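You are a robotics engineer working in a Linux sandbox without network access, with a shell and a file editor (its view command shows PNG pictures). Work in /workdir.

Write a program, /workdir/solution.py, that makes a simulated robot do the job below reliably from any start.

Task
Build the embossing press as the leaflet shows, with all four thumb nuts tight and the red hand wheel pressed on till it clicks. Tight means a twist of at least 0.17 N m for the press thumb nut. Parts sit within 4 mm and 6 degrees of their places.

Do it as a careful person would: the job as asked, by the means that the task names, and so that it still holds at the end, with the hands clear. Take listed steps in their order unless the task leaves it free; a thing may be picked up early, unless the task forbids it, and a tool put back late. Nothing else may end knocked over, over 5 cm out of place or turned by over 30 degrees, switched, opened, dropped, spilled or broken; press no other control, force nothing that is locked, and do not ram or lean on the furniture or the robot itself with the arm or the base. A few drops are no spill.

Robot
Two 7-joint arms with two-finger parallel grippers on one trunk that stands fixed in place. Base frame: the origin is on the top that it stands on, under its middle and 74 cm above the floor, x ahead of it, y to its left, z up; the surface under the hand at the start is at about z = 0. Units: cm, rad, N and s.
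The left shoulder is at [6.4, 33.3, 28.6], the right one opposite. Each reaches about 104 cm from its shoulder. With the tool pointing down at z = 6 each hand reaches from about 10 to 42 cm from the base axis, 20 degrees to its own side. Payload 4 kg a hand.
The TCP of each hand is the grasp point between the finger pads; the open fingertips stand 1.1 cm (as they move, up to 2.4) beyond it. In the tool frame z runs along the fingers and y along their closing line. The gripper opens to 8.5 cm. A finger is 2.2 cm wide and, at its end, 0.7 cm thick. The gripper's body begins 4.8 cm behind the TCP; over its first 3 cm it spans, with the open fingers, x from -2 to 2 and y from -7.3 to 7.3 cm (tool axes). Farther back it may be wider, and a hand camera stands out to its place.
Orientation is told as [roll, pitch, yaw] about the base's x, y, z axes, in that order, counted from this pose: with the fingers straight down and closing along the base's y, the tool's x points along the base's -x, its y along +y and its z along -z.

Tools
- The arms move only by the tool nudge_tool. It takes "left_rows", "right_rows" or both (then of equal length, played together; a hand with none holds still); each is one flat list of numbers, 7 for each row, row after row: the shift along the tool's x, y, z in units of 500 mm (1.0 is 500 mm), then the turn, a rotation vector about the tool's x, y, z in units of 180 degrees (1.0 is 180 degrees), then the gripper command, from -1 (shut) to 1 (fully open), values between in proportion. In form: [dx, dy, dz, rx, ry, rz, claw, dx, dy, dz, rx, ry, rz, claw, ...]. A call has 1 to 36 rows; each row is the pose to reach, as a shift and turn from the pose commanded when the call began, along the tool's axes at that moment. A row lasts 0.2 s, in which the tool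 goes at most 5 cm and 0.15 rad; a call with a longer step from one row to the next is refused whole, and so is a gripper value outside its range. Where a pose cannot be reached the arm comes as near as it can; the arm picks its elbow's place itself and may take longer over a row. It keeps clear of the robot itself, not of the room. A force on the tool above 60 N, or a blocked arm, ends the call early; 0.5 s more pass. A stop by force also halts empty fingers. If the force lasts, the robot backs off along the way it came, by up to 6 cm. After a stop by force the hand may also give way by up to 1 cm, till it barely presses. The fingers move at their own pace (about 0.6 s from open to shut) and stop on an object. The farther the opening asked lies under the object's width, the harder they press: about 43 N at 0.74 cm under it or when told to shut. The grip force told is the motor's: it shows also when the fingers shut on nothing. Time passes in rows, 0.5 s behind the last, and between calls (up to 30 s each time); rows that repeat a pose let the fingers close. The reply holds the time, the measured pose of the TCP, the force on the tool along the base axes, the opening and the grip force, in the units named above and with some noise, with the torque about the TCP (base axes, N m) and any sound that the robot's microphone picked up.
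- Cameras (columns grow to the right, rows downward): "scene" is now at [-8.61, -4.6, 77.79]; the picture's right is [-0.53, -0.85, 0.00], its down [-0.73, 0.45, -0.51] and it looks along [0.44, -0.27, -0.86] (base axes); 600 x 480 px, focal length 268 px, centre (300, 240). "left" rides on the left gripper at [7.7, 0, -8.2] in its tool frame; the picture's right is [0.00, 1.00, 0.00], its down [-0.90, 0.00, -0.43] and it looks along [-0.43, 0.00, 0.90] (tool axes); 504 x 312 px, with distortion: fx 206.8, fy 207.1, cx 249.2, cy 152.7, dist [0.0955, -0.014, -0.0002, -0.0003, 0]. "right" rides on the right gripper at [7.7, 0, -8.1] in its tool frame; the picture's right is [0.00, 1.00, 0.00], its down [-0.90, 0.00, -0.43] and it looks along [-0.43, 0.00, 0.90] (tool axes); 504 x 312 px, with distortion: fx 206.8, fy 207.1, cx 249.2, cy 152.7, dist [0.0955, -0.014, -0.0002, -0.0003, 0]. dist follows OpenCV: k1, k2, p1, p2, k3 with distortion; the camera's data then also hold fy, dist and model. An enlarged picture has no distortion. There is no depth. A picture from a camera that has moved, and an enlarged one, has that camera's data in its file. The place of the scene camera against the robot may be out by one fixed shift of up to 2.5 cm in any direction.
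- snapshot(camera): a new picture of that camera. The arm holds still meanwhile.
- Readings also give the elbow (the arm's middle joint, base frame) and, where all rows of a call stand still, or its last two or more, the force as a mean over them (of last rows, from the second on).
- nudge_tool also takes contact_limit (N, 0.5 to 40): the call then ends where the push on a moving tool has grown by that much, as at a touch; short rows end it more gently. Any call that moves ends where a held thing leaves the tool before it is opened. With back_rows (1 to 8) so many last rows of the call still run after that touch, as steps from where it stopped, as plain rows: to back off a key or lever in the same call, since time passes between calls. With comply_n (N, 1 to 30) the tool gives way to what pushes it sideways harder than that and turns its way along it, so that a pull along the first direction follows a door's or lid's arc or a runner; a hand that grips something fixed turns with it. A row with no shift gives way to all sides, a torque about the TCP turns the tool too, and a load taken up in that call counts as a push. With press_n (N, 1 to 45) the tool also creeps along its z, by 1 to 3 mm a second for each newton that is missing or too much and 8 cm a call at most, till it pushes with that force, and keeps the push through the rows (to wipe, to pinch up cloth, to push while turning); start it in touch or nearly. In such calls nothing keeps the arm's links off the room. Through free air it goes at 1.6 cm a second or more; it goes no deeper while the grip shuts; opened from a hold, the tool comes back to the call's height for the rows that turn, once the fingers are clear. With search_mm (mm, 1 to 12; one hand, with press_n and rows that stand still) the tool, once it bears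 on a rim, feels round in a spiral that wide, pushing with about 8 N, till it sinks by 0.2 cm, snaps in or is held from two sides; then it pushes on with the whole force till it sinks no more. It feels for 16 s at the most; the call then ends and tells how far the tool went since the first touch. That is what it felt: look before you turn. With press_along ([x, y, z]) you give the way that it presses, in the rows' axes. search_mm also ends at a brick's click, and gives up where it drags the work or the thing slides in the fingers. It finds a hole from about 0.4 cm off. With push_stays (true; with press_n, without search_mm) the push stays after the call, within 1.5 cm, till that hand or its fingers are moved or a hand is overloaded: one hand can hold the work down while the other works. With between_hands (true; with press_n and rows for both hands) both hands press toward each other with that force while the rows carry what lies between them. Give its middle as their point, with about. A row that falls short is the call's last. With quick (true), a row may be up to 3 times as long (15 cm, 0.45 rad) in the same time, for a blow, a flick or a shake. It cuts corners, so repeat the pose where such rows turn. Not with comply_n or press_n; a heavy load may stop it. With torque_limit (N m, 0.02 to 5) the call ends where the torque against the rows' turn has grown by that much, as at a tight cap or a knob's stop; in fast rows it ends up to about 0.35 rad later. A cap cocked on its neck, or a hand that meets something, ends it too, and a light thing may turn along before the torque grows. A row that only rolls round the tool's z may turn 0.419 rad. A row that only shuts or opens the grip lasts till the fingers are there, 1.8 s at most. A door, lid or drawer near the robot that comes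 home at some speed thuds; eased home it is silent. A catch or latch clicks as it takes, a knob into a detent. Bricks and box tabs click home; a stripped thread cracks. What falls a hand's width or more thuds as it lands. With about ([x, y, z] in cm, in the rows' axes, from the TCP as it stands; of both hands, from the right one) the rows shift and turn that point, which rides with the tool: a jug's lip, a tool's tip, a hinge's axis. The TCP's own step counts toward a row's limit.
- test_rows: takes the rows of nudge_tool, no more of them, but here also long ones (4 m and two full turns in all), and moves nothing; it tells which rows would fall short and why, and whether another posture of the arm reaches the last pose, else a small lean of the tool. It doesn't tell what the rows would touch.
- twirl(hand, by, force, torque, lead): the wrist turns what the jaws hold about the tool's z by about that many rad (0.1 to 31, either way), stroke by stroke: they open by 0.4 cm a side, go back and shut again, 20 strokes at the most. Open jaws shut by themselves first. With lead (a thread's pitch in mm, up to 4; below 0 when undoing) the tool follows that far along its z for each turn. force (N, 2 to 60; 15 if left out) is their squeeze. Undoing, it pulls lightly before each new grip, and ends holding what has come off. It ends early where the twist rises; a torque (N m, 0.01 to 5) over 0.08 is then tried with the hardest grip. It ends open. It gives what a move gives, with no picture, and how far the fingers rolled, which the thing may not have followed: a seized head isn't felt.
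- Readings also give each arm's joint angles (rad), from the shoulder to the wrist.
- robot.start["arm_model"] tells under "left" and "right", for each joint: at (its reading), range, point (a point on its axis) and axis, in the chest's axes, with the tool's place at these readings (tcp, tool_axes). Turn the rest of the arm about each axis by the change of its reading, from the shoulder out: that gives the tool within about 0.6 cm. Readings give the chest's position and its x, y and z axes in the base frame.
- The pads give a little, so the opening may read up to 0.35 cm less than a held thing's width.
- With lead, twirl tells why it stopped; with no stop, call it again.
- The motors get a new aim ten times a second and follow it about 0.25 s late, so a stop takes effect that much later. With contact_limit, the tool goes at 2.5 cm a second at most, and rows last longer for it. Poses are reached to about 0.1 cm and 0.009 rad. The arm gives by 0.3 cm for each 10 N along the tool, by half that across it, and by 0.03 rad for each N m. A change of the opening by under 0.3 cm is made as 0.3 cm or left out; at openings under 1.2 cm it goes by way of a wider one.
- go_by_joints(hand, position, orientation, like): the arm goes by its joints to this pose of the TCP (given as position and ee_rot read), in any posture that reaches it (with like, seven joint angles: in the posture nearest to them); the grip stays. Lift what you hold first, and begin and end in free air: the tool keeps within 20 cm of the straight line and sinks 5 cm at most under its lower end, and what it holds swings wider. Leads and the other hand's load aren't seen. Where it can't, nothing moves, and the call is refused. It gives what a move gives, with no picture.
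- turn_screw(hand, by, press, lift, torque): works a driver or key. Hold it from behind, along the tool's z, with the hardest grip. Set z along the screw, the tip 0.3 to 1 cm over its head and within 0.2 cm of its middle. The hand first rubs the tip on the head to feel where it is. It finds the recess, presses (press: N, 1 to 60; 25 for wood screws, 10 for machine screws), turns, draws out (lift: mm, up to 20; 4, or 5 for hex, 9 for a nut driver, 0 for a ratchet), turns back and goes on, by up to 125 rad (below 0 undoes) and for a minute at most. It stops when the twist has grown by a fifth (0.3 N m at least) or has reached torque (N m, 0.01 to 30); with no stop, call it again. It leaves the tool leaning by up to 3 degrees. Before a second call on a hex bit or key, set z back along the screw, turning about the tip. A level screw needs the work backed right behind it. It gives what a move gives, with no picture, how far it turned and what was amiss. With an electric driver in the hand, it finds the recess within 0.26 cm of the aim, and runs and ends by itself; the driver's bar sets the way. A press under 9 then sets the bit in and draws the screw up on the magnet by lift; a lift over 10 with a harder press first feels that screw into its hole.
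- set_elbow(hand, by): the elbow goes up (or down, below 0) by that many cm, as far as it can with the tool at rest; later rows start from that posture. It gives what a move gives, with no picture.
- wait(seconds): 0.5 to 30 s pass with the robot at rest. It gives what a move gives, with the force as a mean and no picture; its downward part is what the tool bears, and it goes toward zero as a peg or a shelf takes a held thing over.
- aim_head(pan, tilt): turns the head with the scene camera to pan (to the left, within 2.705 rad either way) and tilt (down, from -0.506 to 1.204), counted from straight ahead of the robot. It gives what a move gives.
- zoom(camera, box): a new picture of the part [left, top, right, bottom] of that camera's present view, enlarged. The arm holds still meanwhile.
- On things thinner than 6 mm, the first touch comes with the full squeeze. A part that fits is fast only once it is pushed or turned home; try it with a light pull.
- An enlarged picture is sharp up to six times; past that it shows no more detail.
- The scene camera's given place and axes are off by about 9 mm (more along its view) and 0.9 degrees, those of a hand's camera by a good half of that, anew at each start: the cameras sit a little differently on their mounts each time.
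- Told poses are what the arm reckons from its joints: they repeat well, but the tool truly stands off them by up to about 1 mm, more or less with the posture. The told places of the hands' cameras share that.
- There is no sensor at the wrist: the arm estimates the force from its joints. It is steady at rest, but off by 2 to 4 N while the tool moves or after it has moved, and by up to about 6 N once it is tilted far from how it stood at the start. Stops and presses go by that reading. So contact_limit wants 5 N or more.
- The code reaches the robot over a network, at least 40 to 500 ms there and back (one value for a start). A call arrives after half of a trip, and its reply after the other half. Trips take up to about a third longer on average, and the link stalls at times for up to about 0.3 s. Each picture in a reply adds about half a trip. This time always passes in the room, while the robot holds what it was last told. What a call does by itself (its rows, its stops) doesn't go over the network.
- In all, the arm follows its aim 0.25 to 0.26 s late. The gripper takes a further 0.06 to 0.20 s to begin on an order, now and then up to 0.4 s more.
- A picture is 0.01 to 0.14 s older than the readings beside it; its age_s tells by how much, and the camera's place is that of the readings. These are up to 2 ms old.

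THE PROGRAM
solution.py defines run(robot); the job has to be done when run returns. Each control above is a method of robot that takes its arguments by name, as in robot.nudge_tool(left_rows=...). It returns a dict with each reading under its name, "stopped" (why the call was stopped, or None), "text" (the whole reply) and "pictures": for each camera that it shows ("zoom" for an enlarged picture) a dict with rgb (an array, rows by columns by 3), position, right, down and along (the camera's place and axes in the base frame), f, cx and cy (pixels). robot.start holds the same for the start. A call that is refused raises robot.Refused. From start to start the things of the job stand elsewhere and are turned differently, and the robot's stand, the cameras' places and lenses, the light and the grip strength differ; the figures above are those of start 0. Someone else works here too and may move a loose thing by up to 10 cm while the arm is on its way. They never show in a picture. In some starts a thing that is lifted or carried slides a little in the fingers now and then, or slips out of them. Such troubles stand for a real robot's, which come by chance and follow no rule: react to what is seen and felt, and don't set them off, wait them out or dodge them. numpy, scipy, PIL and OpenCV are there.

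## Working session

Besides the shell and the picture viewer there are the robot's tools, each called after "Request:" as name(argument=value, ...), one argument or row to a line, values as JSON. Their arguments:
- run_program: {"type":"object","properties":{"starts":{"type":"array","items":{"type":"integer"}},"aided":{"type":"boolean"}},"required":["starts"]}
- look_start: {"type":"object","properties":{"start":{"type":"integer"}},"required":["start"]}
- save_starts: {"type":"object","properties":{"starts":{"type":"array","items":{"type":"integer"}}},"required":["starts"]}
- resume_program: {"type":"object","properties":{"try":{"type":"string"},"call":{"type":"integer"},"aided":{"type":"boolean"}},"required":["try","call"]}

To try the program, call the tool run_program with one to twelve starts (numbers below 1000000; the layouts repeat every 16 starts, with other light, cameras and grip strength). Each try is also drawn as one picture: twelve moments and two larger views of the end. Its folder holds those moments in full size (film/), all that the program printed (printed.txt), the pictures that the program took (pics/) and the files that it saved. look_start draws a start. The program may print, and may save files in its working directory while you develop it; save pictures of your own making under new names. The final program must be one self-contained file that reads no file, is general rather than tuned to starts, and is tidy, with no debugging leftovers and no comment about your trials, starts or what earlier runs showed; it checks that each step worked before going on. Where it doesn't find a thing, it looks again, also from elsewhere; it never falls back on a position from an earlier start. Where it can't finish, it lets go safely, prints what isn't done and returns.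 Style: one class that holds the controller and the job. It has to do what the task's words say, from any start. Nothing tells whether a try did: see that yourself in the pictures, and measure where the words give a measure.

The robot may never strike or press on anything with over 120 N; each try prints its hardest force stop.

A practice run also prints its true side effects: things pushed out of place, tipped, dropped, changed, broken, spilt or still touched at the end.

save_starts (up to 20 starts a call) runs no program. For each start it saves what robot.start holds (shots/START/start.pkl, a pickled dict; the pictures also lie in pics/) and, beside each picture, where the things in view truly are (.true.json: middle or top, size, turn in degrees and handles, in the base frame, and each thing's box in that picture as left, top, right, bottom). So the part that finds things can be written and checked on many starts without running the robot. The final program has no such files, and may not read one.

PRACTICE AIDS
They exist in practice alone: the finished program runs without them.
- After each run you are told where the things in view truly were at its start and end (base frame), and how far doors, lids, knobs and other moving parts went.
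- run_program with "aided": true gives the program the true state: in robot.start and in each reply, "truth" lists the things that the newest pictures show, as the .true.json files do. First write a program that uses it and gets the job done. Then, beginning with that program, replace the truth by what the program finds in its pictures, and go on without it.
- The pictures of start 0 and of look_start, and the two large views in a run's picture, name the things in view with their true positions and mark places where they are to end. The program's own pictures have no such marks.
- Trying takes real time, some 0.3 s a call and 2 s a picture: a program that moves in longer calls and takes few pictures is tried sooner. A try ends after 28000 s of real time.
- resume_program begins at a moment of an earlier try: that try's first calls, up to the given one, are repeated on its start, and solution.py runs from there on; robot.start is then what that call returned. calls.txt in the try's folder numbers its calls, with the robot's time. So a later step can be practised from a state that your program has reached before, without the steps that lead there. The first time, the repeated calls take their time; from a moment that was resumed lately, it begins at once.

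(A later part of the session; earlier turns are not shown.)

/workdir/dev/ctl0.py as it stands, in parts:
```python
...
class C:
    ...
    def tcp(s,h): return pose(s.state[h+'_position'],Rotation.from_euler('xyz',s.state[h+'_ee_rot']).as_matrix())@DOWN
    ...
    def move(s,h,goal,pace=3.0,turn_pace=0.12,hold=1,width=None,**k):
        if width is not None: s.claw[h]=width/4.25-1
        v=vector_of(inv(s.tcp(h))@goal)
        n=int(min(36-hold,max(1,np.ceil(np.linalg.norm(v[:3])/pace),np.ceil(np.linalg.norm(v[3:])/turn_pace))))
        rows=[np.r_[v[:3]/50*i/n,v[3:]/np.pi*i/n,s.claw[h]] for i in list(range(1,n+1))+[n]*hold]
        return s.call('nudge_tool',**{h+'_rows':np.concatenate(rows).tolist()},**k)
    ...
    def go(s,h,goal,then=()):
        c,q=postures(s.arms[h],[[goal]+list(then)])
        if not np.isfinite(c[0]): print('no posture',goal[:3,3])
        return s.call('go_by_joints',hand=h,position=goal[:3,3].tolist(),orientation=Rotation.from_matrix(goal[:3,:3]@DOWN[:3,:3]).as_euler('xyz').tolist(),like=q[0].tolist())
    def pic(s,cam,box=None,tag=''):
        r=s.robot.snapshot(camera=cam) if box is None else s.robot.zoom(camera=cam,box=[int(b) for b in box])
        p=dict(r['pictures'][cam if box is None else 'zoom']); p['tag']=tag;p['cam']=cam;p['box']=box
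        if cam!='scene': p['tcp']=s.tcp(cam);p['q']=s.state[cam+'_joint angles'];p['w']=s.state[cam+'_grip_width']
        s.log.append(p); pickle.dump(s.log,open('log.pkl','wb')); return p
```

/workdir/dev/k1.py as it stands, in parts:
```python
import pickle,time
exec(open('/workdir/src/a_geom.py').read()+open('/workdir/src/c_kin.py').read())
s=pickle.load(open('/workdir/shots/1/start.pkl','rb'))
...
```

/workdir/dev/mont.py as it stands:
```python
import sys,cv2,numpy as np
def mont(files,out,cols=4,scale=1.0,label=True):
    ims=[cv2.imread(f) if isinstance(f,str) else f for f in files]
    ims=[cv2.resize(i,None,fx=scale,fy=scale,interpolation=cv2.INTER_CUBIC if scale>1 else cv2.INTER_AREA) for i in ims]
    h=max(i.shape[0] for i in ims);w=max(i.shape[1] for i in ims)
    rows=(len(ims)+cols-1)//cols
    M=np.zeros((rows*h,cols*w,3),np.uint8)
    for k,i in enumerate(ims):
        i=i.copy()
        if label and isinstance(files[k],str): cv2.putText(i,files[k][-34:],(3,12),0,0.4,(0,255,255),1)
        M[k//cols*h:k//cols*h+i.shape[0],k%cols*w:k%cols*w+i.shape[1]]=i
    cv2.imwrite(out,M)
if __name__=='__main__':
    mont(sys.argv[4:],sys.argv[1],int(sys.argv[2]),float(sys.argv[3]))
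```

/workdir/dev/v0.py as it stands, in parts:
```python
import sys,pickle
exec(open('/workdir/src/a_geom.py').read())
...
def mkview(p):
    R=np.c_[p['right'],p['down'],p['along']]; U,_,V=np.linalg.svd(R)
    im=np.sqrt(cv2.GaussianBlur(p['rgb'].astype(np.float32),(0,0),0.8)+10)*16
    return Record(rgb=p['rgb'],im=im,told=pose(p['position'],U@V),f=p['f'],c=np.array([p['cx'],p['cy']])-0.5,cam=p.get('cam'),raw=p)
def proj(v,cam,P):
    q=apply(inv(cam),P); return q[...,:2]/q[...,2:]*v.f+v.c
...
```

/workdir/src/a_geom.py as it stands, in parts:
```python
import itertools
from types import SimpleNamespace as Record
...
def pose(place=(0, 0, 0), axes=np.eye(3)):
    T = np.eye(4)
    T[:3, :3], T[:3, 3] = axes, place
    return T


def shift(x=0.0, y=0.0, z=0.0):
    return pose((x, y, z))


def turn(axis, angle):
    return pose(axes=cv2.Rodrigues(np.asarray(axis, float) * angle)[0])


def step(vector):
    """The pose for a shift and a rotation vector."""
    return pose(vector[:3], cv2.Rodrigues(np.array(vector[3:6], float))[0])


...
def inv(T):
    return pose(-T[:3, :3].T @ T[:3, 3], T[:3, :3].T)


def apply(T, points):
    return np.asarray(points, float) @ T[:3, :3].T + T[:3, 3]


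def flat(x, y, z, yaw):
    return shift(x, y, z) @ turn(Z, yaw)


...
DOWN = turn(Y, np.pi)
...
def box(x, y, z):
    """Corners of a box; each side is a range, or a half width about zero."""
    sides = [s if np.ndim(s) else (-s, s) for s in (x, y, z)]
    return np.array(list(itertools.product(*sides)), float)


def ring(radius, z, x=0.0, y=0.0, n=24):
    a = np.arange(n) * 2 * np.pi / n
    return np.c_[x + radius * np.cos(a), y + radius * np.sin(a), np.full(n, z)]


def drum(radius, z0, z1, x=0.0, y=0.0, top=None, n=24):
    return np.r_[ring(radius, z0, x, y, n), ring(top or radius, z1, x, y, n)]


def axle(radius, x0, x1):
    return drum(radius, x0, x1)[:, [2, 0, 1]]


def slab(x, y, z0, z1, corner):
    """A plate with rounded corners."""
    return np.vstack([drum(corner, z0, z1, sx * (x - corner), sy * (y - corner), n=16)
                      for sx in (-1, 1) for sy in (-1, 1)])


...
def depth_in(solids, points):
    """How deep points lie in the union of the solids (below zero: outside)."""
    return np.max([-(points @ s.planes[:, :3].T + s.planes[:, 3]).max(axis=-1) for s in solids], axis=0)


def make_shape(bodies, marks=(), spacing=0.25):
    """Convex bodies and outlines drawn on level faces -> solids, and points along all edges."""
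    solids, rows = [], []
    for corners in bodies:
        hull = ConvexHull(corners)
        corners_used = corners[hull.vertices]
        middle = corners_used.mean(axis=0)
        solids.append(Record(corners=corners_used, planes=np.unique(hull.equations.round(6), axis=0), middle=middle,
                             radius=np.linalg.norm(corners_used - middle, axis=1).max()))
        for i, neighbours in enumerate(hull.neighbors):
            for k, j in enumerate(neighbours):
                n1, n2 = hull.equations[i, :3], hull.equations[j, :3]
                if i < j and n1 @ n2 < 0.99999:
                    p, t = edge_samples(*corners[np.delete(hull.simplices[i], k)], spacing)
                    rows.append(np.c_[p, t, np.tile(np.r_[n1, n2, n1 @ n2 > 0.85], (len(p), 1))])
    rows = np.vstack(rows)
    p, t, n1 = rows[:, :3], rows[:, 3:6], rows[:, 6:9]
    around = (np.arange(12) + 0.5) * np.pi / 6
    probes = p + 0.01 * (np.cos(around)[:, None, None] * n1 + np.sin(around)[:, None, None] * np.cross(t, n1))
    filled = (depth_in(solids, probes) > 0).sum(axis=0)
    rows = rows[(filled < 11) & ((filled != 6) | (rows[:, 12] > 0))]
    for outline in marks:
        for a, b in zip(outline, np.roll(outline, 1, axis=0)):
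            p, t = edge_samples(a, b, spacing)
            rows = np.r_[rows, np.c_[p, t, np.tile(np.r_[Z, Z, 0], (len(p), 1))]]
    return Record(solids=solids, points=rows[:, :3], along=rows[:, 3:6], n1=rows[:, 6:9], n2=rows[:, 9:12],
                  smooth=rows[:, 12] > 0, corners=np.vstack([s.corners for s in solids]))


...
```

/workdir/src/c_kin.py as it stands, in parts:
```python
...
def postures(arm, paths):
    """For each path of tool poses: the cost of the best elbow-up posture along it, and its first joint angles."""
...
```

```bash
cd /workdir/dev; cat > g1.py <<'E'
from v0 import *
L=pickle.load(open('/workdir/runs/006_start1/log.pkl','rb'))
corr=step([0.0849,0.4393,0.2547,0.0191,-0.0118,0.0022])
ims=[]
for k in (0,2,3,5):
    p=L[k]; v=mkview(p); cam=v.told@corr
    # orthographic resample on the plane through the tool axis, 30 px per cm
    a,z=np.meshgrid(np.arange(-12,12,1/30),np.arange(-18,4,1/30))
    P=np.stack([a*0,a,z],-1) if k<3 else np.stack([a,a*0,z],-1)
    uv=proj(v,cam,apply(p['other'],P)).astype(np.float32)
    im=cv2.remap((255*(v.rgb[...,::-1]/255.)**0.5).astype(np.uint8),uv[...,0],uv[...,1],cv2.INTER_CUBIC)
    for t in range(-12,12,2): cv2.line(im,((t+12)*30,0),((t+12)*30,660),(0,200,255),1); cv2.putText(im,str(t),((t+12)*30+2,655),0,.4,(0,0,255))
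    for t in range(-18,4,2): cv2.line(im,(0,(t+18)*30),(720,(t+18)*30),(0,200,255),1); cv2.putText(im,str(t),(2,(t+18)*30-2),0,.4,(0,0,255))
    ims.append(im)
mont(ims,'m.png',2,1)
E
python3 g1.py
```

```text
(no output)
```

View /workdir/dev/m.png

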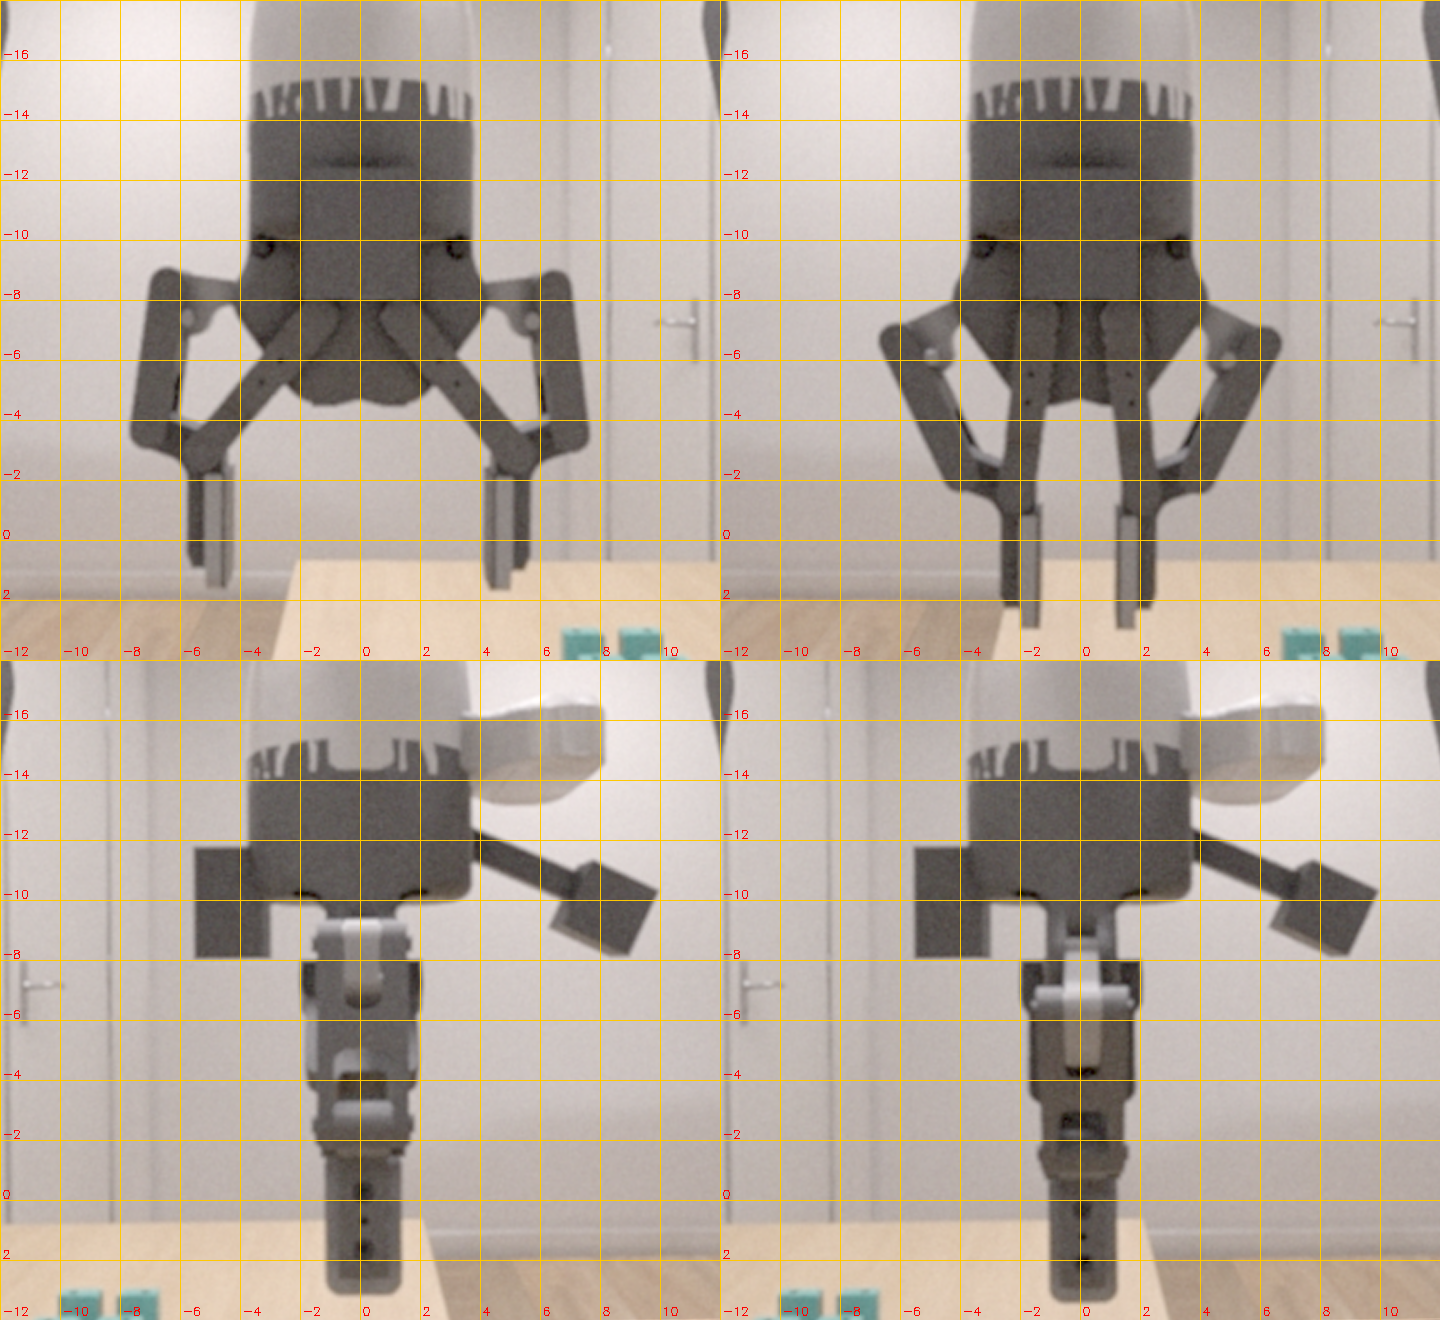

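```bash
cd /workdir; cat > src/b_parts.py <<'E'


# ---------------------------------------------------------------- the kit
# The press frame has its origin under the middle of the base, the label toward -y and the wheel toward +x.

SIDES = (-1, 1)
RODS = [(sx * 4.1, sy * 2.6) for sy in SIDES for sx in SIDES]
ROD_TOP = 12.6
PRESS_HEIGHT = 13.0
LABEL = np.array([[-3.55, -5.6, 1.2], [3.55, -5.6, 1.2], [3.55, -6.8, 1.2], [-3.55, -6.8, 1.2]])


def span(side, near, far):
    return sorted((side * near, side * far))


def base_shape():
    bodies = [box(7.2, 7.0, (0, 1.2))]
    for x, y in RODS:
        bodies += [drum(0.275, 1.2, 10.6, x, y, n=12), drum(0.3, 10.6, 12.25, x, y, n=12),
                   drum(0.3, 12.25, ROD_TOP, x, y, top=0.2, n=12),
                   box(span(np.sign(x), 2.86, 3.3), span(np.sign(y), 4.36, 5.27), (4.62, 5.15))]
    return make_shape(bodies + [box(3.3, span(s, 4.36, 5.27), (1.2, 4.62)) for s in SIDES], [LABEL])


def frame_shape():
    post = [(0.625, 0), (3.6, 0), (3.6, 8.8), (0.82, 8.8), (0.625, 8.6)]
    posts = [np.array([[x, s * y, z] for x in (-0.7, 0.7) for y, z in post]) for s in SIDES]
    return make_shape(posts + [box(0.7, 0.625, (0, 1.3))], [ring(0.325, 8.8, 0, s * 2.6, 12) for s in SIDES])


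def roller_shape(*extra):
    return make_shape([axle(1.5, -3.23, 3.23), axle(0.6, -5.12, -3.23), axle(0.6, 3.23, 5.12), *extra])


def bed_shape():
    ends = [[(7.5, 0.6), (7.5, 1), (-3.3, 1), (-3.42, 0.88), (-3.42, 0.6)],
            [(-7.5, 0.6), (-7.5, 1), (-6.8, 1), (-6.68, 0.88), (-6.68, 0.6)]]
    return make_shape([box(2.8, 7.5, (0, 0.6))] + [box(span(s, 2.45, 2.8), (-6.68, -3.42), (0.6, 0.72)) for s in SIDES]
                      + [np.array([[x, y, z] for x in (-2.8, 2.8) for y, z in end]) for end in ends])


def block_shape():
    return make_shape([box(0.74, 0.6, (0, 2.2))] + [box(span(s, 0.74, 1.05), 1.1, (1.1, 2.2)) for s in SIDES],
                      spacing=0.12)


SHAPES = {
    "base": base_shape(),
    "frame": frame_shape(),
    "steel roller": roller_shape(),
    "bed": bed_shape(),
    "die": make_shape([box(2.4, 1.6, (0, 0.4))], spacing=0.15),
    "drive roller": roller_shape(axle(0.45, 5.12, 7.32)),
    "block": block_shape(),
    "top plate": make_shape([slab(5.2, 3.7, 0, 0.8, 0.6), box(0.49, 2.3, (0.8, 2.95))],
                            [ring(0.33, 0.8, x, y, 12) for x, y in RODS]),
    "nut": make_shape([drum(1.155, 0.4, 1.4, n=32), drum(0.7, 0, 0.4)], [ring(0.328, 1.4, n=24)], spacing=0.12),
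    "wheel": make_shape([drum(2.5, 0.7, 1.8, n=42), drum(1.14, 1.8, 2.2, n=32), drum(0.9, 0, 0.7)], spacing=0.2),
}


# ---------------------------------------------------------------- the hand, in its tool frame

OPEN = 8.5


def tip_length(width):
    """How far the fingertips stand beyond the TCP; they swing forward as they shut."""
    return np.sqrt(5.71 ** 2 - (width / 2 - 0.49) ** 2) - 3.25


@functools.cache
def hand_shape(width):
    y, tip = width / 2, tip_length(width)
    elbow = -8.6 + 0.3 * (OPEN - width)
    bodies = [np.r_[box(1.5, 2.1, (-5.0, -4.8)), box(1.5, 4.1, (-10, -7.5))], drum(3.8, -17, -10, n=12),
              drum(4.7, -34, -17, n=12), box((-5.6, -3), 2.0, (-12, -8.2)), box((6.3, 9.8), 1.4, (-11.6, -8.3)),
              box((3.5, 7), 0.6, (-12.6, -10.2)), box((3, 8.3), 4.6, (-17.2, -13.4))]
    for s in SIDES:
        bodies += [box(1.1, span(s, y, y + 0.7), (tip - 3.75, tip)),
                   box(1.1, span(s, y + 0.7, y + 1.35), (tip - 3.75, tip - 0.6)),
                   np.r_[box(1.5, span(s, y + 0.1, y + 1.5), (tip - 5, tip - 3.75)),
                         box(1.5, span(s, y + 2, y + 3.2), (tip - 5.4, tip - 4.5))],
                   np.r_[box(1.8, span(s, y + 0.15, y + 1.35), (tip - 5.4, tip - 5.2)),
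                         box(1.95, span(s, 0.6, 1.95), (-8.2, -7.4))],
                   np.r_[box(1.4, span(s, y + 2, y + 3.2), (tip - 5.4, tip - 5.2)),
                         box(1.5, span(s, 5.6, 7.0), (elbow - 0.6, elbow + 0.4))]]
    return make_shape(bodies, spacing=0.5)


def clearance(a, A, b, B):
    """Roughly the least gap between shape a at pose A and shape b at pose B."""
    least = 5.0
    for one, other, T in ((a, b, inv(B) @ A), (b, a, inv(A) @ B)):
        points = apply(T, np.r_[one.points, one.corners])
        for s in other.solids:
            near = points[((points > s.low - least) & (points < s.high + least)).all(axis=1)]
            if len(near):
                least = min(least, max(0.0, -depth_in([s], near).max()))
            if least == 0:
                return least
    return least
E
python3 - <<'E'
s=open('/workdir/src/a_geom.py').read()
s=s.replace("import itertools","import functools\nimport itertools")
s=s.replace("""        solids.append(Record(corners=corners_used, planes=np.unique(hull.equations.round(6), axis=0), middle=middle,
                             radius=np.linalg.norm(corners_used - middle, axis=1).max()))""","""        solids.append(Record(corners=corners_used, planes=np.unique(hull.equations.round(6), axis=0), middle=middle,
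                             radius=np.linalg.norm(corners_used - middle, axis=1).max(),
                             low=hull.min_bound, high=hull.max_bound))""")
open('/workdir/src/a_geom.py','w').write(s)
E
cat > dev/e5.py <<'E'
def run(robot):
    c=C(robot)
    T={}
    for t in robot.start['truth']: T.setdefault(t['name'],[]).append(np.array(t['centre'],float))
    base=T['embossing press base'][0]
    h=min(c.arms,key=lambda h:np.linalg.norm((c.arms[h].foot-base)[:2])); o='left' if h=='right' else 'right'
    for x in (h,o):
        p=c.tcp(x); p[2,3]=max(p[2,3],32); c.move(x,p)
    f=c.arms[o].foot
    c.go(o,flat(f[0]+35,f[1],32,np.pi/2)@DOWN)
    def view(tag,tgt,dist,leans,yaws,z,top=19):
        P=[]
        for lean in leans:
            for yaw in yaws:
                R=turn(Z,yaw)@turn(Y,0.445-lean)@DOWN
                P.append(pose(tgt-R[:3,:3]@(np.array([7.7,0,-8.15])+dist*np.array([-.43,0,.903])),R[:3,:3]))
        cost,q=postures(c.arms[h],[[p] for p in P])
        cost=cost+0.3*np.abs(q-c.state[h+'_joint angles']).max(1)
        if not np.isfinite(cost.min()): print('none',tag); return
        p=P[cost.argmin()]
        try:
            if c.tcp(h)[2,3]<top-1: c.move(h,shift(z=top-c.tcp(h)[2,3])@c.tcp(h),hold=0)
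            c.go(h,shift(z=max(0,top-p[2,3]))@p,[p]); c.move(h,p,hold=2)
        except robot.Refused as e: print(tag,e); return
        w,hh=252/z,156/z
        c.pic(h,[max(0,249-w),max(0,153-hh),min(504,249+w),min(312,153+hh)],tag)['target']=tgt
        c.log[-1]['truth']=robot.wait(seconds=0.5)['truth']
        for t in c.log[-1]['truth']:
            l=T.setdefault(t['name'],[]); p=np.array(t['centre'],float)
            if all(np.linalg.norm(p-x)>1 for x in l): l.append(p)
    ys=np.arange(8)*np.pi/4
    view('over',base*[1,1,0],45,[0.1,0.3],ys,1.0)
    view('over',base*[1,1,0],45,[0.1,0.3],ys,1.5)
    view('over',T['steel roller'][0]*[1,1,0],40,[0.1,0.3],ys,1.5)
    for n in ['teal side frame','orange pressure block','steel roller','black drive roller']:
        for p in list(T[n]): view(n,p,25 if 'frame' in n else 24,[0.15,0.445],ys,2.6 if 'block' not in n else 4)
    for y in np.arange(4)*np.pi/2: view('base',base*[1,1,0]+[0,0,7],26,[0.445,0.2],[y,y+0.3,y-0.3],1.9)
    view('over',T['red hand wheel'][0]*[1,1,0],40,[0.1,0.3],ys,1.5)
    for n in ['white press bed','brass star die','teal top plate','press thumb nut','red hand wheel']:
        for p in list(T[n])[:2]: view(n,p,22,[0.15,0.445],ys,2.2 if 'bed' in n else 2.6 if 'plate' in n else 4)
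    pickle.dump(c.log,open('log.pkl','wb'))
E
sed -i "s/s.log.append(p); pickle.dump(s.log,open('log.pkl','wb')); return p/s.log.append(p); return p/" dev/ctl0.py
cat src/a_geom.py src/c_kin.py dev/ctl0.py dev/e5.py > solution.py
```

```text
(no output)
```

Request:
run_program(
  starts=[4,10,13,15,19,37],
  aided=true,
)

```text
start 4: the program ran to its end; ended at 138 s after 92 calls; force stops 0; side effects: none; picture: runs/007_start4/film.png
truly, at the start (base frame, cm): embossing press base middle [43.8, 25.0, 6.3], turned 83.0 degrees; teal side frame middle [12.5, 5.1, 5.0], turned 42.0 degrees; orange pressure block middle [20.5, 15.6, 1.7], turned 42.0 degrees; teal side frame middle [16.6, 8.7, 5.0], turned 42.0 degrees; orange pressure block middle [24.2, 11.5, 1.7], turned 42.0 degrees; steel roller middle [24.4, 3.0, 2.4], turned 57.0 degrees; black drive roller middle [29.4, -2.6, 2.4], turned -148.0 degrees; white press bed middle [61.3, 37.9, 1.9], turned 47.0 degrees; brass star die middle [70.3, 39.5, 1.6], turned 47.0 degrees; teal top plate middle [53.2, 49.8, 2.1], turned 47.0 degrees; press thumb nut middle [59.8, 59.1, 1.3], turned 47.0 degrees; press thumb nut middle [64.1, 55.2, 1.3], turned 47.0 degrees; press thumb nut middle [68.3, 51.2, 1.3], turned 47.0 degrees; press thumb nut middle [72.6, 47.3, 1.3], turned 47.0 degrees; red hand wheel middle [64.5, 45.8, 1.7], turned 47.0 degrees; roller handle middle [43.9, 56.6, 2.5], turned 45.0 degrees
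truly, at the end (base frame, cm): embossing press base middle [43.8, 25.0, 6.3], turned 83.0 degrees; teal side frame middle [12.5, 5.1, 5.0], turned 42.0 degrees; orange pressure block middle [20.5, 15.6, 1.7], turned 42.0 degrees; teal side frame middle [16.6, 8.7, 5.0], turned 42.0 degrees; orange pressure block middle [24.2, 11.5, 1.7], turned 42.0 degrees; steel roller middle [24.4, 3.0, 2.4], turned 57.0 degrees; black drive roller middle [29.4, -2.6, 2.4], turned -148.0 degrees; white press bed middle [61.3, 37.9, 1.9], turned 47.0 degrees; brass star die middle [70.3, 39.5, 1.6], turned 47.0 degrees; teal top plate middle [53.2, 49.8, 2.1], turned 47.0 degrees; press thumb nut middle [59.8, 59.1, 1.3], turned 47.0 degrees; press thumb nut middle [64.1, 55.2, 1.3], turned 47.0 degrees; press thumb nut middle [68.3, 51.2, 1.3], turned 47.0 degrees; press thumb nut middle [72.6, 47.3, 1.3], turned 47.0 degrees; red hand wheel middle [64.5, 45.8, 1.7], turned 47.0 degrees; press bed tray middle [62.6, 45.9, 0.8], turned 47.0 degrees

start 10: the program ran to its end; ended at 117 s after 92 calls; force stops 0; side effects: none; picture: runs/007_start10/film.png
truly, at the start (base frame, cm): embossing press base middle [19.7, -40.4, 6.3], turned 0.0 degrees; teal side frame middle [21.5, -73.9, 5.0], turned 86.0 degrees; orange pressure block middle [19.8, -60.8, 1.7], turned 86.0 degrees; teal side frame middle [21.8, -68.4, 5.0], turned 86.0 degrees; orange pressure block middle [25.3, -61.1, 1.7], turned 86.0 degrees; steel roller middle [31.4, -67.0, 2.4], turned 102.0 degrees; black drive roller middle [38.9, -67.4, 2.4], turned -103.0 degrees; white press bed middle [31.5, -20.6, 1.9], turned 85.0 degrees; brass star die middle [37.6, -13.8, 1.6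], turned 85.0 degrees; teal top plate middle [17.8, -16.1, 2.1], turned 85.0 degrees; press thumb nut middle [17.3, -4.7, 1.3], turned 85.0 degrees; press thumb nut middle [23.1, -5.2, 1.3], turned 85.0 degrees; press thumb nut middle [28.9, -5.7, 1.3], turned 85.0 degrees; press thumb nut middle [34.7, -6.2, 1.3], turned 85.0 degrees; red hand wheel middle [29.2, -12.4, 1.7], turned 85.0 degrees; press bed tray middle [27.6, -13.4, 0.8], turned 85.0 degrees
truly, at the end (base frame, cm): embossing press base middle [19.7, -40.4, 6.3], turned 0.0 degrees; teal side frame middle [21.5, -73.9, 5.0], turned 86.0 degrees; teal side frame middle [21.8, -68.4, 5.0], turned 86.0 degrees; white press bed middle [31.5, -20.6, 1.9], turned 85.0 degrees; brass star die middle [37.6, -13.8, 1.6], turned 85.0 degrees; teal top plate middle [17.8, -16.1, 2.1], turned 85.0 degrees; press thumb nut middle [17.3, -4.7, 1.3], turned 85.0 degrees; press thumb nut middle [23.1, -5.2, 1.3], turned 85.0 degrees; press thumb nut middle [28.9, -5.7, 1.3], turned 85.0 degrees; press thumb nut middle [34.7, -6.2, 1.3], turned 85.0 degrees; red hand wheel middle [29.2, -12.4, 1.7], turned 85.0 degrees; press bed tray middle [27.6, -13.4, 0.8], turned 85.0 degrees; roller handle middle [6.0, -13.9, 2.5], turned 90.0 degrees

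start 13: the program ran to its end; ended at 116 s after 92 calls; force stops 0; side effects: none; picture: runs/007_start13/film.png
truly, at the start (base frame, cm): embossing press base middle [24.3, -38.6, 6.3], turned -90.0 degrees; teal side frame middle [19.3, -71.3, 5.0], turned 83.0 degrees; orange pressure block middle [18.5, -58.1, 1.7], turned 83.0 degrees; teal side frame middle [20.0, -65.9, 5.0], turned 83.0 degrees; orange pressure block middle [23.9, -58.8, 1.7], turned 83.0 degrees; steel roller middle [29.7, -65.1, 2.4], turned 99.0 degrees; black drive roller middle [37.1, -65.9, 2.4], turned -107.0 degrees; white press bed middle [29.8, -19.4, 1.9], turned 76.0 degrees; brass star die middle [36.9, -13.7, 1.6], turned 76.0 degrees; teal top plate middle [17.0, -12.7, 2.1], turned 76.0 degrees; press thumb nut middle [18.4, -1.4, 1.3], turned 76.0 degrees; press thumb nut middle [24.0, -2.8, 1.3], turned 76.0 degrees; press thumb nut middle [29.6, -4.3, 1.3], turned 76.0 degrees; press thumb nut middle [35.2, -5.7, 1.3], turned 76.0 degrees; red hand wheel middle [28.9, -10.9, 1.7], turned 76.0 degrees; iron type holder middle [6.0, -64.0, 1.1], turned 90.0 degrees
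truly, at the end (base frame, cm): embossing press base middle [24.3, -38.6, 6.3], turned -90.0 degrees; teal side frame middle [19.3, -71.3, 5.0], turned 83.0 degrees; teal side frame middle [20.0, -65.9, 5.0], turned 83.0 degrees; white press bed middle [29.8, -19.4, 1.9], turned 76.0 degrees; brass star die middle [36.9, -13.7, 1.6], turned 76.0 degrees; teal top plate middle [17.0, -12.7, 2.1], turned 76.0 degrees; press thumb nut middle [18.4, -1.4, 1.3], turned 76.0 degrees; press thumb nut middle [24.0, -2.8, 1.3], turned 76.0 degrees; press thumb nut middle [29.6, -4.3, 1.3], turned 76.0 degrees; press thumb nut middle [35.2, -5.7, 1.3], turned 76.0 degrees; red hand wheel middle [28.9, -10.9, 1.7], turned 76.0 degrees; press bed tray middle [27.1, -11.7, 0.8], turned 76.0 degrees; roller handle middle [6.0, -13.9, 2.5], turned 90.0 degrees

start 15: the program ran to its end; ended at 109 s after 92 calls; force stops 0; side effects: none; picture: runs/007_start15/film.png
truly, at the start (base frame, cm): embossing press base middle [32.1, -32.0, 6.3], turned -154.0 degrees; teal side frame middle [24.7, -66.9, 5.0], turned 91.0 degrees; teal side frame middle [24.7, -61.4, 5.0], turned 91.0 degrees; orange pressure block middle [27.6, -53.8, 1.7], turned 91.0 degrees; steel roller middle [34.1, -59.2, 2.4], turned 106.0 degrees; black drive roller middle [41.6, -59.0, 2.4], turned -99.0 degrees; white press bed middle [37.3, -12.3, 1.9], turned 95.0 degrees; brass star die middle [42.1, -4.6, 1.6], turned 95.0 degrees; teal top plate middle [23.0, -10.3, 2.1], turned 95.0 degrees; press thumb nut middle [20.5, 0.8, 1.3], turned 95.0 degrees; press thumb nut middle [26.3, 1.3, 1.3], turned 95.0 degrees; press thumb nut middle [32.0, 1.9, 1.3], turned 95.0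 degrees; press thumb nut middle [37.8, 2.4, 1.3], turned 95.0 degrees; red hand wheel middle [33.5, -4.6, 1.7], turned 95.0 degrees; press roller tray middle [33.1, -59.3, 0.9], turned 91.0 degrees; press bed tray middle [32.2, -6.0, 0.8], turned 95.0 degrees
truly, at the end (base frame, cm): embossing press base middle [32.1, -32.0, 6.3], turned -154.0 degrees; teal side frame middle [24.7, -66.9, 5.0], turned 91.0 degrees; teal side frame middle [24.7, -61.4, 5.0], turned 91.0 degrees; white press bed middle [37.3, -12.3, 1.9], turned 95.0 degrees; brass star die middle [42.1, -4.6, 1.6], turned 95.0 degrees; teal top plate middle [23.0, -10.3, 2.1], turned 95.0 degrees; press thumb nut middle [20.5, 0.8, 1.3], turned 95.0 degrees; press thumb nut middle [26.3, 1.3, 1.3], turned 95.0 degrees; press thumb nut middle [32.0, 1.9, 1.3], turned 95.0 degrees; press thumb nut middle [37.8, 2.4, 1.3], turned 95.0 degrees; red hand wheel middle [33.5, -4.6, 1.7], turned 95.0 degrees; press bed tray middle [32.2, -6.0, 0.8], turned 95.0 degrees; roller handle middle [11.0, -8.9, 2.5], turned 90.0 degrees

start 19: the program ran to its end; ended at 118 s after 92 calls; force stops 0; side effects: none; picture: runs/007_start19/film.png
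truly, at the start (base frame, cm): embossing press base middle [26.6, -41.2, 6.3], turned 107.0 degrees; teal side frame middle [21.6, -72.5, 5.0], turned 90.0 degrees; orange pressure block middle [19.0, -59.5, 1.7], turned 90.0 degrees; teal side frame middle [21.5, -67.0, 5.0], turned 90.0 degrees; orange pressure block middle [24.5, -59.5, 1.7], turned 90.0 degrees; steel roller middle [31.0, -65.0, 2.4], turned 106.0 degrees; black drive roller middle [38.5, -64.8, 2.4], turned -100.0 degrees; white press bed middle [32.7, -21.9, 1.9], turned 91.0 degrees; brass star die middle [38.0, -14.5, 1.6], turned 91.0 degrees; teal top plate middle [18.6, -18.9, 2.1], turned 91.0 degrees; press thumb nut middle [16.9, -7.7, 1.3], turned 91.0 degrees; press thumb nut middle [22.7, -7.5, 1.3], turned 91.0 degrees; press thumb nut middle [28.5, -7.4, 1.3], turned 91.0 degrees; press thumb nut middle [34.3, -7.3, 1.3], turned 91.0 degrees; red hand wheel middle [29.5, -14.0, 1.7], turned 91.0 degrees; press bed tray middle [28.0, -15.2, 0.8], turned 91.0 degrees
truly, at the end (base frame, cm): embossing press base middle [26.6, -41.2, 6.3], turned 107.0 degrees; teal side frame middle [21.6, -72.5, 5.0], turned 90.0 degrees; teal side frame middle [21.5, -67.0, 5.0], turned 90.0 degrees; white press bed middle [32.7, -21.9, 1.9], turned 91.0 degrees; brass star die middle [38.0, -14.5, 1.6], turned 91.0 degrees; teal top plate middle [18.6, -18.9, 2.1], turned 91.0 degrees; press thumb nut middle [16.9, -7.7, 1.3], turned 91.0 degrees; press thumb nut middle [22.7, -7.5, 1.3], turned 91.0 degrees; press thumb nut middle [28.5, -7.4, 1.3], turned 91.0 degrees; press thumb nut middle [34.3, -7.3, 1.3], turned 91.0 degrees; red hand wheel middle [29.5, -14.0, 1.7], turned 91.0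 degrees; press bed tray middle [28.0, -15.2, 0.8], turned 91.0 degrees; roller handle middle [6.0, -13.9, 2.5], turned 90.0 degrees

start 37: the program ran to its end; ended at 120 s after 92 calls; force stops 0; side effects: none; picture: runs/007_start37/film.png
truly, at the start (base frame, cm): embossing press base middle [23.4, -39.9, 6.3], turned -55.0 degrees; teal side frame middle [21.9, -73.3, 5.0], turned 88.0 degrees; orange pressure block middle [20.0, -60.2, 1.7], turned 88.0 degrees; teal side frame middle [22.2, -67.8, 5.0], turned 88.0 degrees; orange pressure block middle [25.5, -60.4, 1.7], turned 88.0 degrees; steel roller middle [31.7, -66.2, 2.4], turned 103.0 degrees; black drive roller middle [39.2, -66.4, 2.4], turned -102.0 degrees; white press bed middle [29.7, -17.6, 1.9], turned 89.0 degrees; brass star die middle [35.3, -10.4, 1.6], turned 89.0 degrees; teal top plate middle [15.7, -14.2, 2.1], turned 89.0 degrees; press thumb nut middle [14.4, -2.9, 1.3], turned 89.0 degrees; press thumb nut middle [20.2, -2.9, 1.3], turned 89.0 degrees; press thumb nut middle [26.0, -3.0, 1.3], turned 89.0 degrees; press thumb nut middle [31.8, -3.1, 1.3], turned 89.0 degrees; red hand wheel middle [26.8, -9.6, 1.7], turned 89.0 degrees; press bed tray middle [25.3, -10.8, 0.8], turned 89.0 degrees
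truly, at the end (base frame, cm): embossing press base middle [23.4, -39.9, 6.3], turned -55.0 degrees; teal side frame middle [21.9, -73.3, 5.0], turned 88.0 degrees; teal side frame middle [22.2, -67.8, 5.0], turned 88.0 degrees; white press bed middle [29.7, -17.6, 1.9], turned 89.0 degrees; brass star die middle [35.3, -10.4, 1.6], turned 89.0 degrees; teal top plate middle [15.7, -14.2, 2.1], turned 89.0 degrees; press thumb nut middle [14.4, -2.9, 1.3], turned 89.0 degrees; press thumb nut middle [20.2, -2.9, 1.3], turned 89.0 degrees; press thumb nut middle [26.0, -3.0, 1.3], turned 89.0 degrees; press thumb nut middle [31.8, -3.1, 1.3], turned 89.0 degrees; red hand wheel middle [26.8, -9.6, 1.7], turned 89.0 degrees; press bed tray middle [25.3, -10.8, 0.8], turned 89.0 degrees; roller handle middle [6.0, -13.9, 2.5], turned 90.0 degrees
```

```bash
cd /workdir/dev; python3 - <<'E'
import pickle,cv2
from mont import mont
ims=[]
for s in (4,10,13,15):
    L=pickle.load(open(f'/workdir/runs/007_start{s}/log.pkl','rb'))
    ims+=[p['rgb'][...,::-1] for p in L if p['tag']=='over']
print([(p['tag'][:6],p['f']) for p in L][:5])
mont(ims,'m.png',4,0.95)
E
```

```text
[('over', 219.0), ('over', 318.3), ('over', 318.3), ('teal s', 543.9), ('teal s', 543.9)]
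```

View /workdir/dev/m.png

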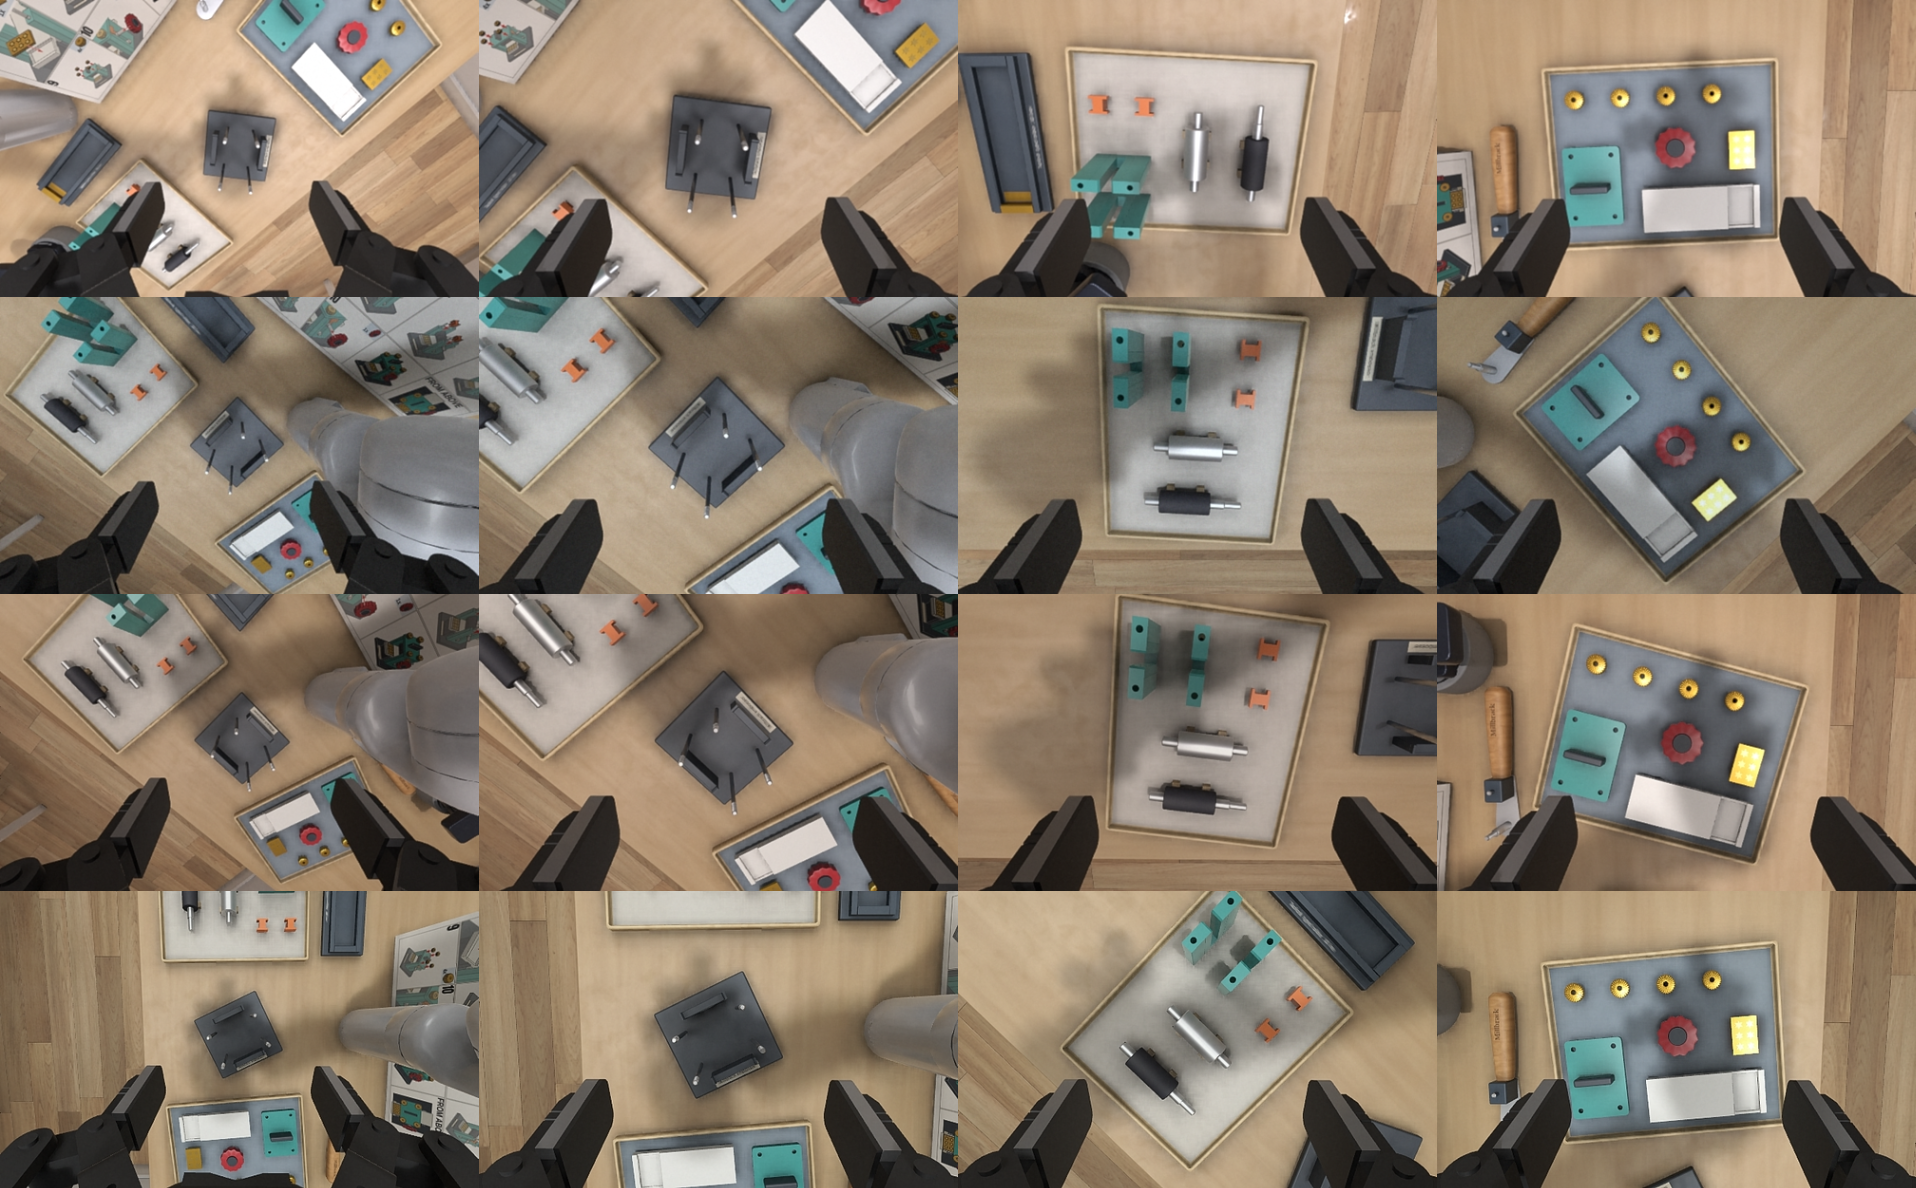

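```bash
cd /workdir/dev; cat > data.py <<'E'
import pickle,numpy as np
NAMES={'embossing press base':'base','teal side frame':'frame','orange pressure block':'block','steel roller':'steel roller','black drive roller':'drive roller','white press bed':'bed','brass star die':'die','teal top plate':'top plate','press thumb nut':'nut','red hand wheel':'wheel'}
def truth(things):
    out=[]
    tray=[t['yaw'] for t in things if t['name'] in('teal side frame','orange pressure block')]
    for t in things:
        k=NAMES.get(t['name'])
        if not k: continue
        x,y,z=t['centre']; yaw=np.radians(t['yaw']); z=t['foot_top_z'][0]
        if 'roller' in k:
            if not tray: continue
            yaw=np.radians(tray[0]); z=2.4
            if k=='drive roller': x-=1.1*np.cos(yaw); y-=1.1*np.sin(yaw)
        out.append((k,(x,y,z,yaw)))
    return out
def load(s):
    L=pickle.load(open(f'/workdir/runs/007_start{s}/log.pkl','rb'))
    T={}
    for p in L:
        for t in p['truth']: T[(t['name'],round(t['centre'][0]),round(t['centre'][1]))]=t
    return L,truth(list(T.values()))
STARTS=(4,10,13,15,19,37)
E
cat > c1.py <<'E'
from v0 import *
exec(open('/workdir/src/b_parts.py').read())
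from data import *
def lc(rgb):
    l=np.log(rgb.astype(float)+8); return np.stack([l[...,0]-l[...,1],l[...,1]-l[...,2],l[...,1]],-1)
pts={'base':[[0,0,1.2],[5,0,1.2],[-5,0,1.2],[0,3,1.2],[6,6,1.2]],'frame':[[0,1.6,8.8],[0,-1.6,8.8],[0,2,6],[0,-2,3]],'block':[[0,0,2],[0,0,1.5]],'steel roller':[[0,0,0],[0,.9,0],[0,-.9,0],[2,.5,0]],'drive roller':[[0,0,0],[0,.9,0],[0,-.9,0]],'bed':[[0,0,1],[0,5,1],[0,-5,.6]],'die':[[0,0,.4],[1,0,.4],[-1.4,.7,.4]],'top plate':[[3,0,.8],[-3,0,.8]],'nut':[[.6,0,1.2],[0,.6,1.2],[-.6,0,1.2]],'wheel':[[1.8,0,1.8],[0,1.8,1.8],[-1.8,0,1.8]]}
S={}
for s in STARTS:
    L,T=load(s); c=lc(L[1]['rgb']).reshape(-1,3); c=c[c[:,2]>4.2]; w=c[:,0]+c[:,1]; wood=np.median(c[w>np.median(w)],0); print(s,wood.round(2))
    for p in L:
        v=mkview(p); c=lc(v.rgb)-wood
        for k,f in T:
            if p['tag']=='over' or 'target' not in p or np.linalg.norm(p['target'][:2]-f[:2])>1.5: continue
            for u in proj(v,v.told,apply(flat(*f),pts[k])).astype(int):
                if 3<u[0]<500 and 3<u[1]<308: S.setdefault(k,[]).append(np.median(c[u[1]-3:u[1]+4,u[0]-3:u[0]+4].reshape(-1,3),0))
        if p['tag']=='steel roller': S.setdefault('tray1',[]).extend(c[[20,40,40,20],[20,250,480,480]])
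        if p['tag']=='press thumb nut': S.setdefault('tray2',[]).extend(c[[100,100,200,200],[180,320,180,320]])
for k,a in S.items(): print(k,[np.percentile(np.array(a)[:,i],[5,25,50,75,95]).round(2).tolist() for i in range(3)])
E
sed -i 's/^import sys,pickle/import sys,pickle,functools/' v0.py; python3 c1.py
```

```text
4 [0.16 0.2  5.09]
10 [0.11 0.17 4.91]
13 [0.18 0.23 4.91]
15 [0.14 0.24 4.93]
19 [0.2  0.24 5.12]
37 [0.16 0.19 5.04]
frame [[-0.75, -0.62, -0.57, -0.45, -0.27], [-0.21, -0.2, -0.19, -0.17, -0.11], [-0.62, -0.09, -0.0, 0.15, 0.27]]
block [[0.21, 0.28, 0.3, 0.34, 0.39], [0.02, 0.09, 0.1, 0.12, 0.13], [-0.71, -0.11, -0.01, 0.03, 0.07]]
steel roller [[-0.17, -0.15, -0.14, -0.14, -0.12], [-0.24, -0.22, -0.21, -0.2, -0.17], [-0.23, -0.14, -0.08, 0.29, 0.48]]
tray1 [[-0.58, -0.13, -0.12, -0.11, -0.1], [-0.19, -0.18, -0.18, -0.16, -0.14], [-0.5, -0.21, 0.2, 0.26, 0.39]]
drive roller [[-0.15, -0.14, -0.14, -0.13, -0.11], [-0.3, -0.29, -0.28, -0.26, -0.25], [-1.35, -1.12, -1.02, -0.92, -0.71]]
base [[-0.19, -0.18, -0.18, -0.17, -0.15], [-0.28, -0.27, -0.26, -0.25, -0.23], [-0.9, -0.66, -0.47, -0.38, -0.17]]
bed [[-0.14, -0.14, -0.14, -0.13, -0.13], [-0.21, -0.2, -0.19, -0.19, -0.18], [0.02, 0.14, 0.21, 0.25, 0.39]]
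die [[-0.19, -0.07, 0.01, 0.06, 0.07], [0.03, 0.39, 0.49, 0.62, 0.65], [-0.02, 0.2, 0.38, 0.45, 0.49]]
top plate [[-0.65, -0.63, -0.59, -0.55, -0.41], [-0.21, -0.2, -0.18, -0.18, -0.17], [-0.36, -0.28, -0.24, 0.01, 0.22]]
nut [[-0.18, 0.02, 0.07, 0.09, 0.12], [-0.27, 0.4, 0.62, 0.68, 0.71], [-1.26, -0.34, -0.09, 0.16, 0.43]]
tray2 [[-0.23, -0.22, -0.21, -0.21, -0.2], [-0.3, -0.28, -0.27, -0.26, -0.25], [-0.61, -0.45, -0.34, -0.15, 0.06]]
wheel [[-0.12, 0.37, 0.52, 0.73, 0.76], [-0.29, -0.28, -0.27, -0.25, -0.22], [-1.03, -0.93, -0.77, -0.52, -0.32]]
```

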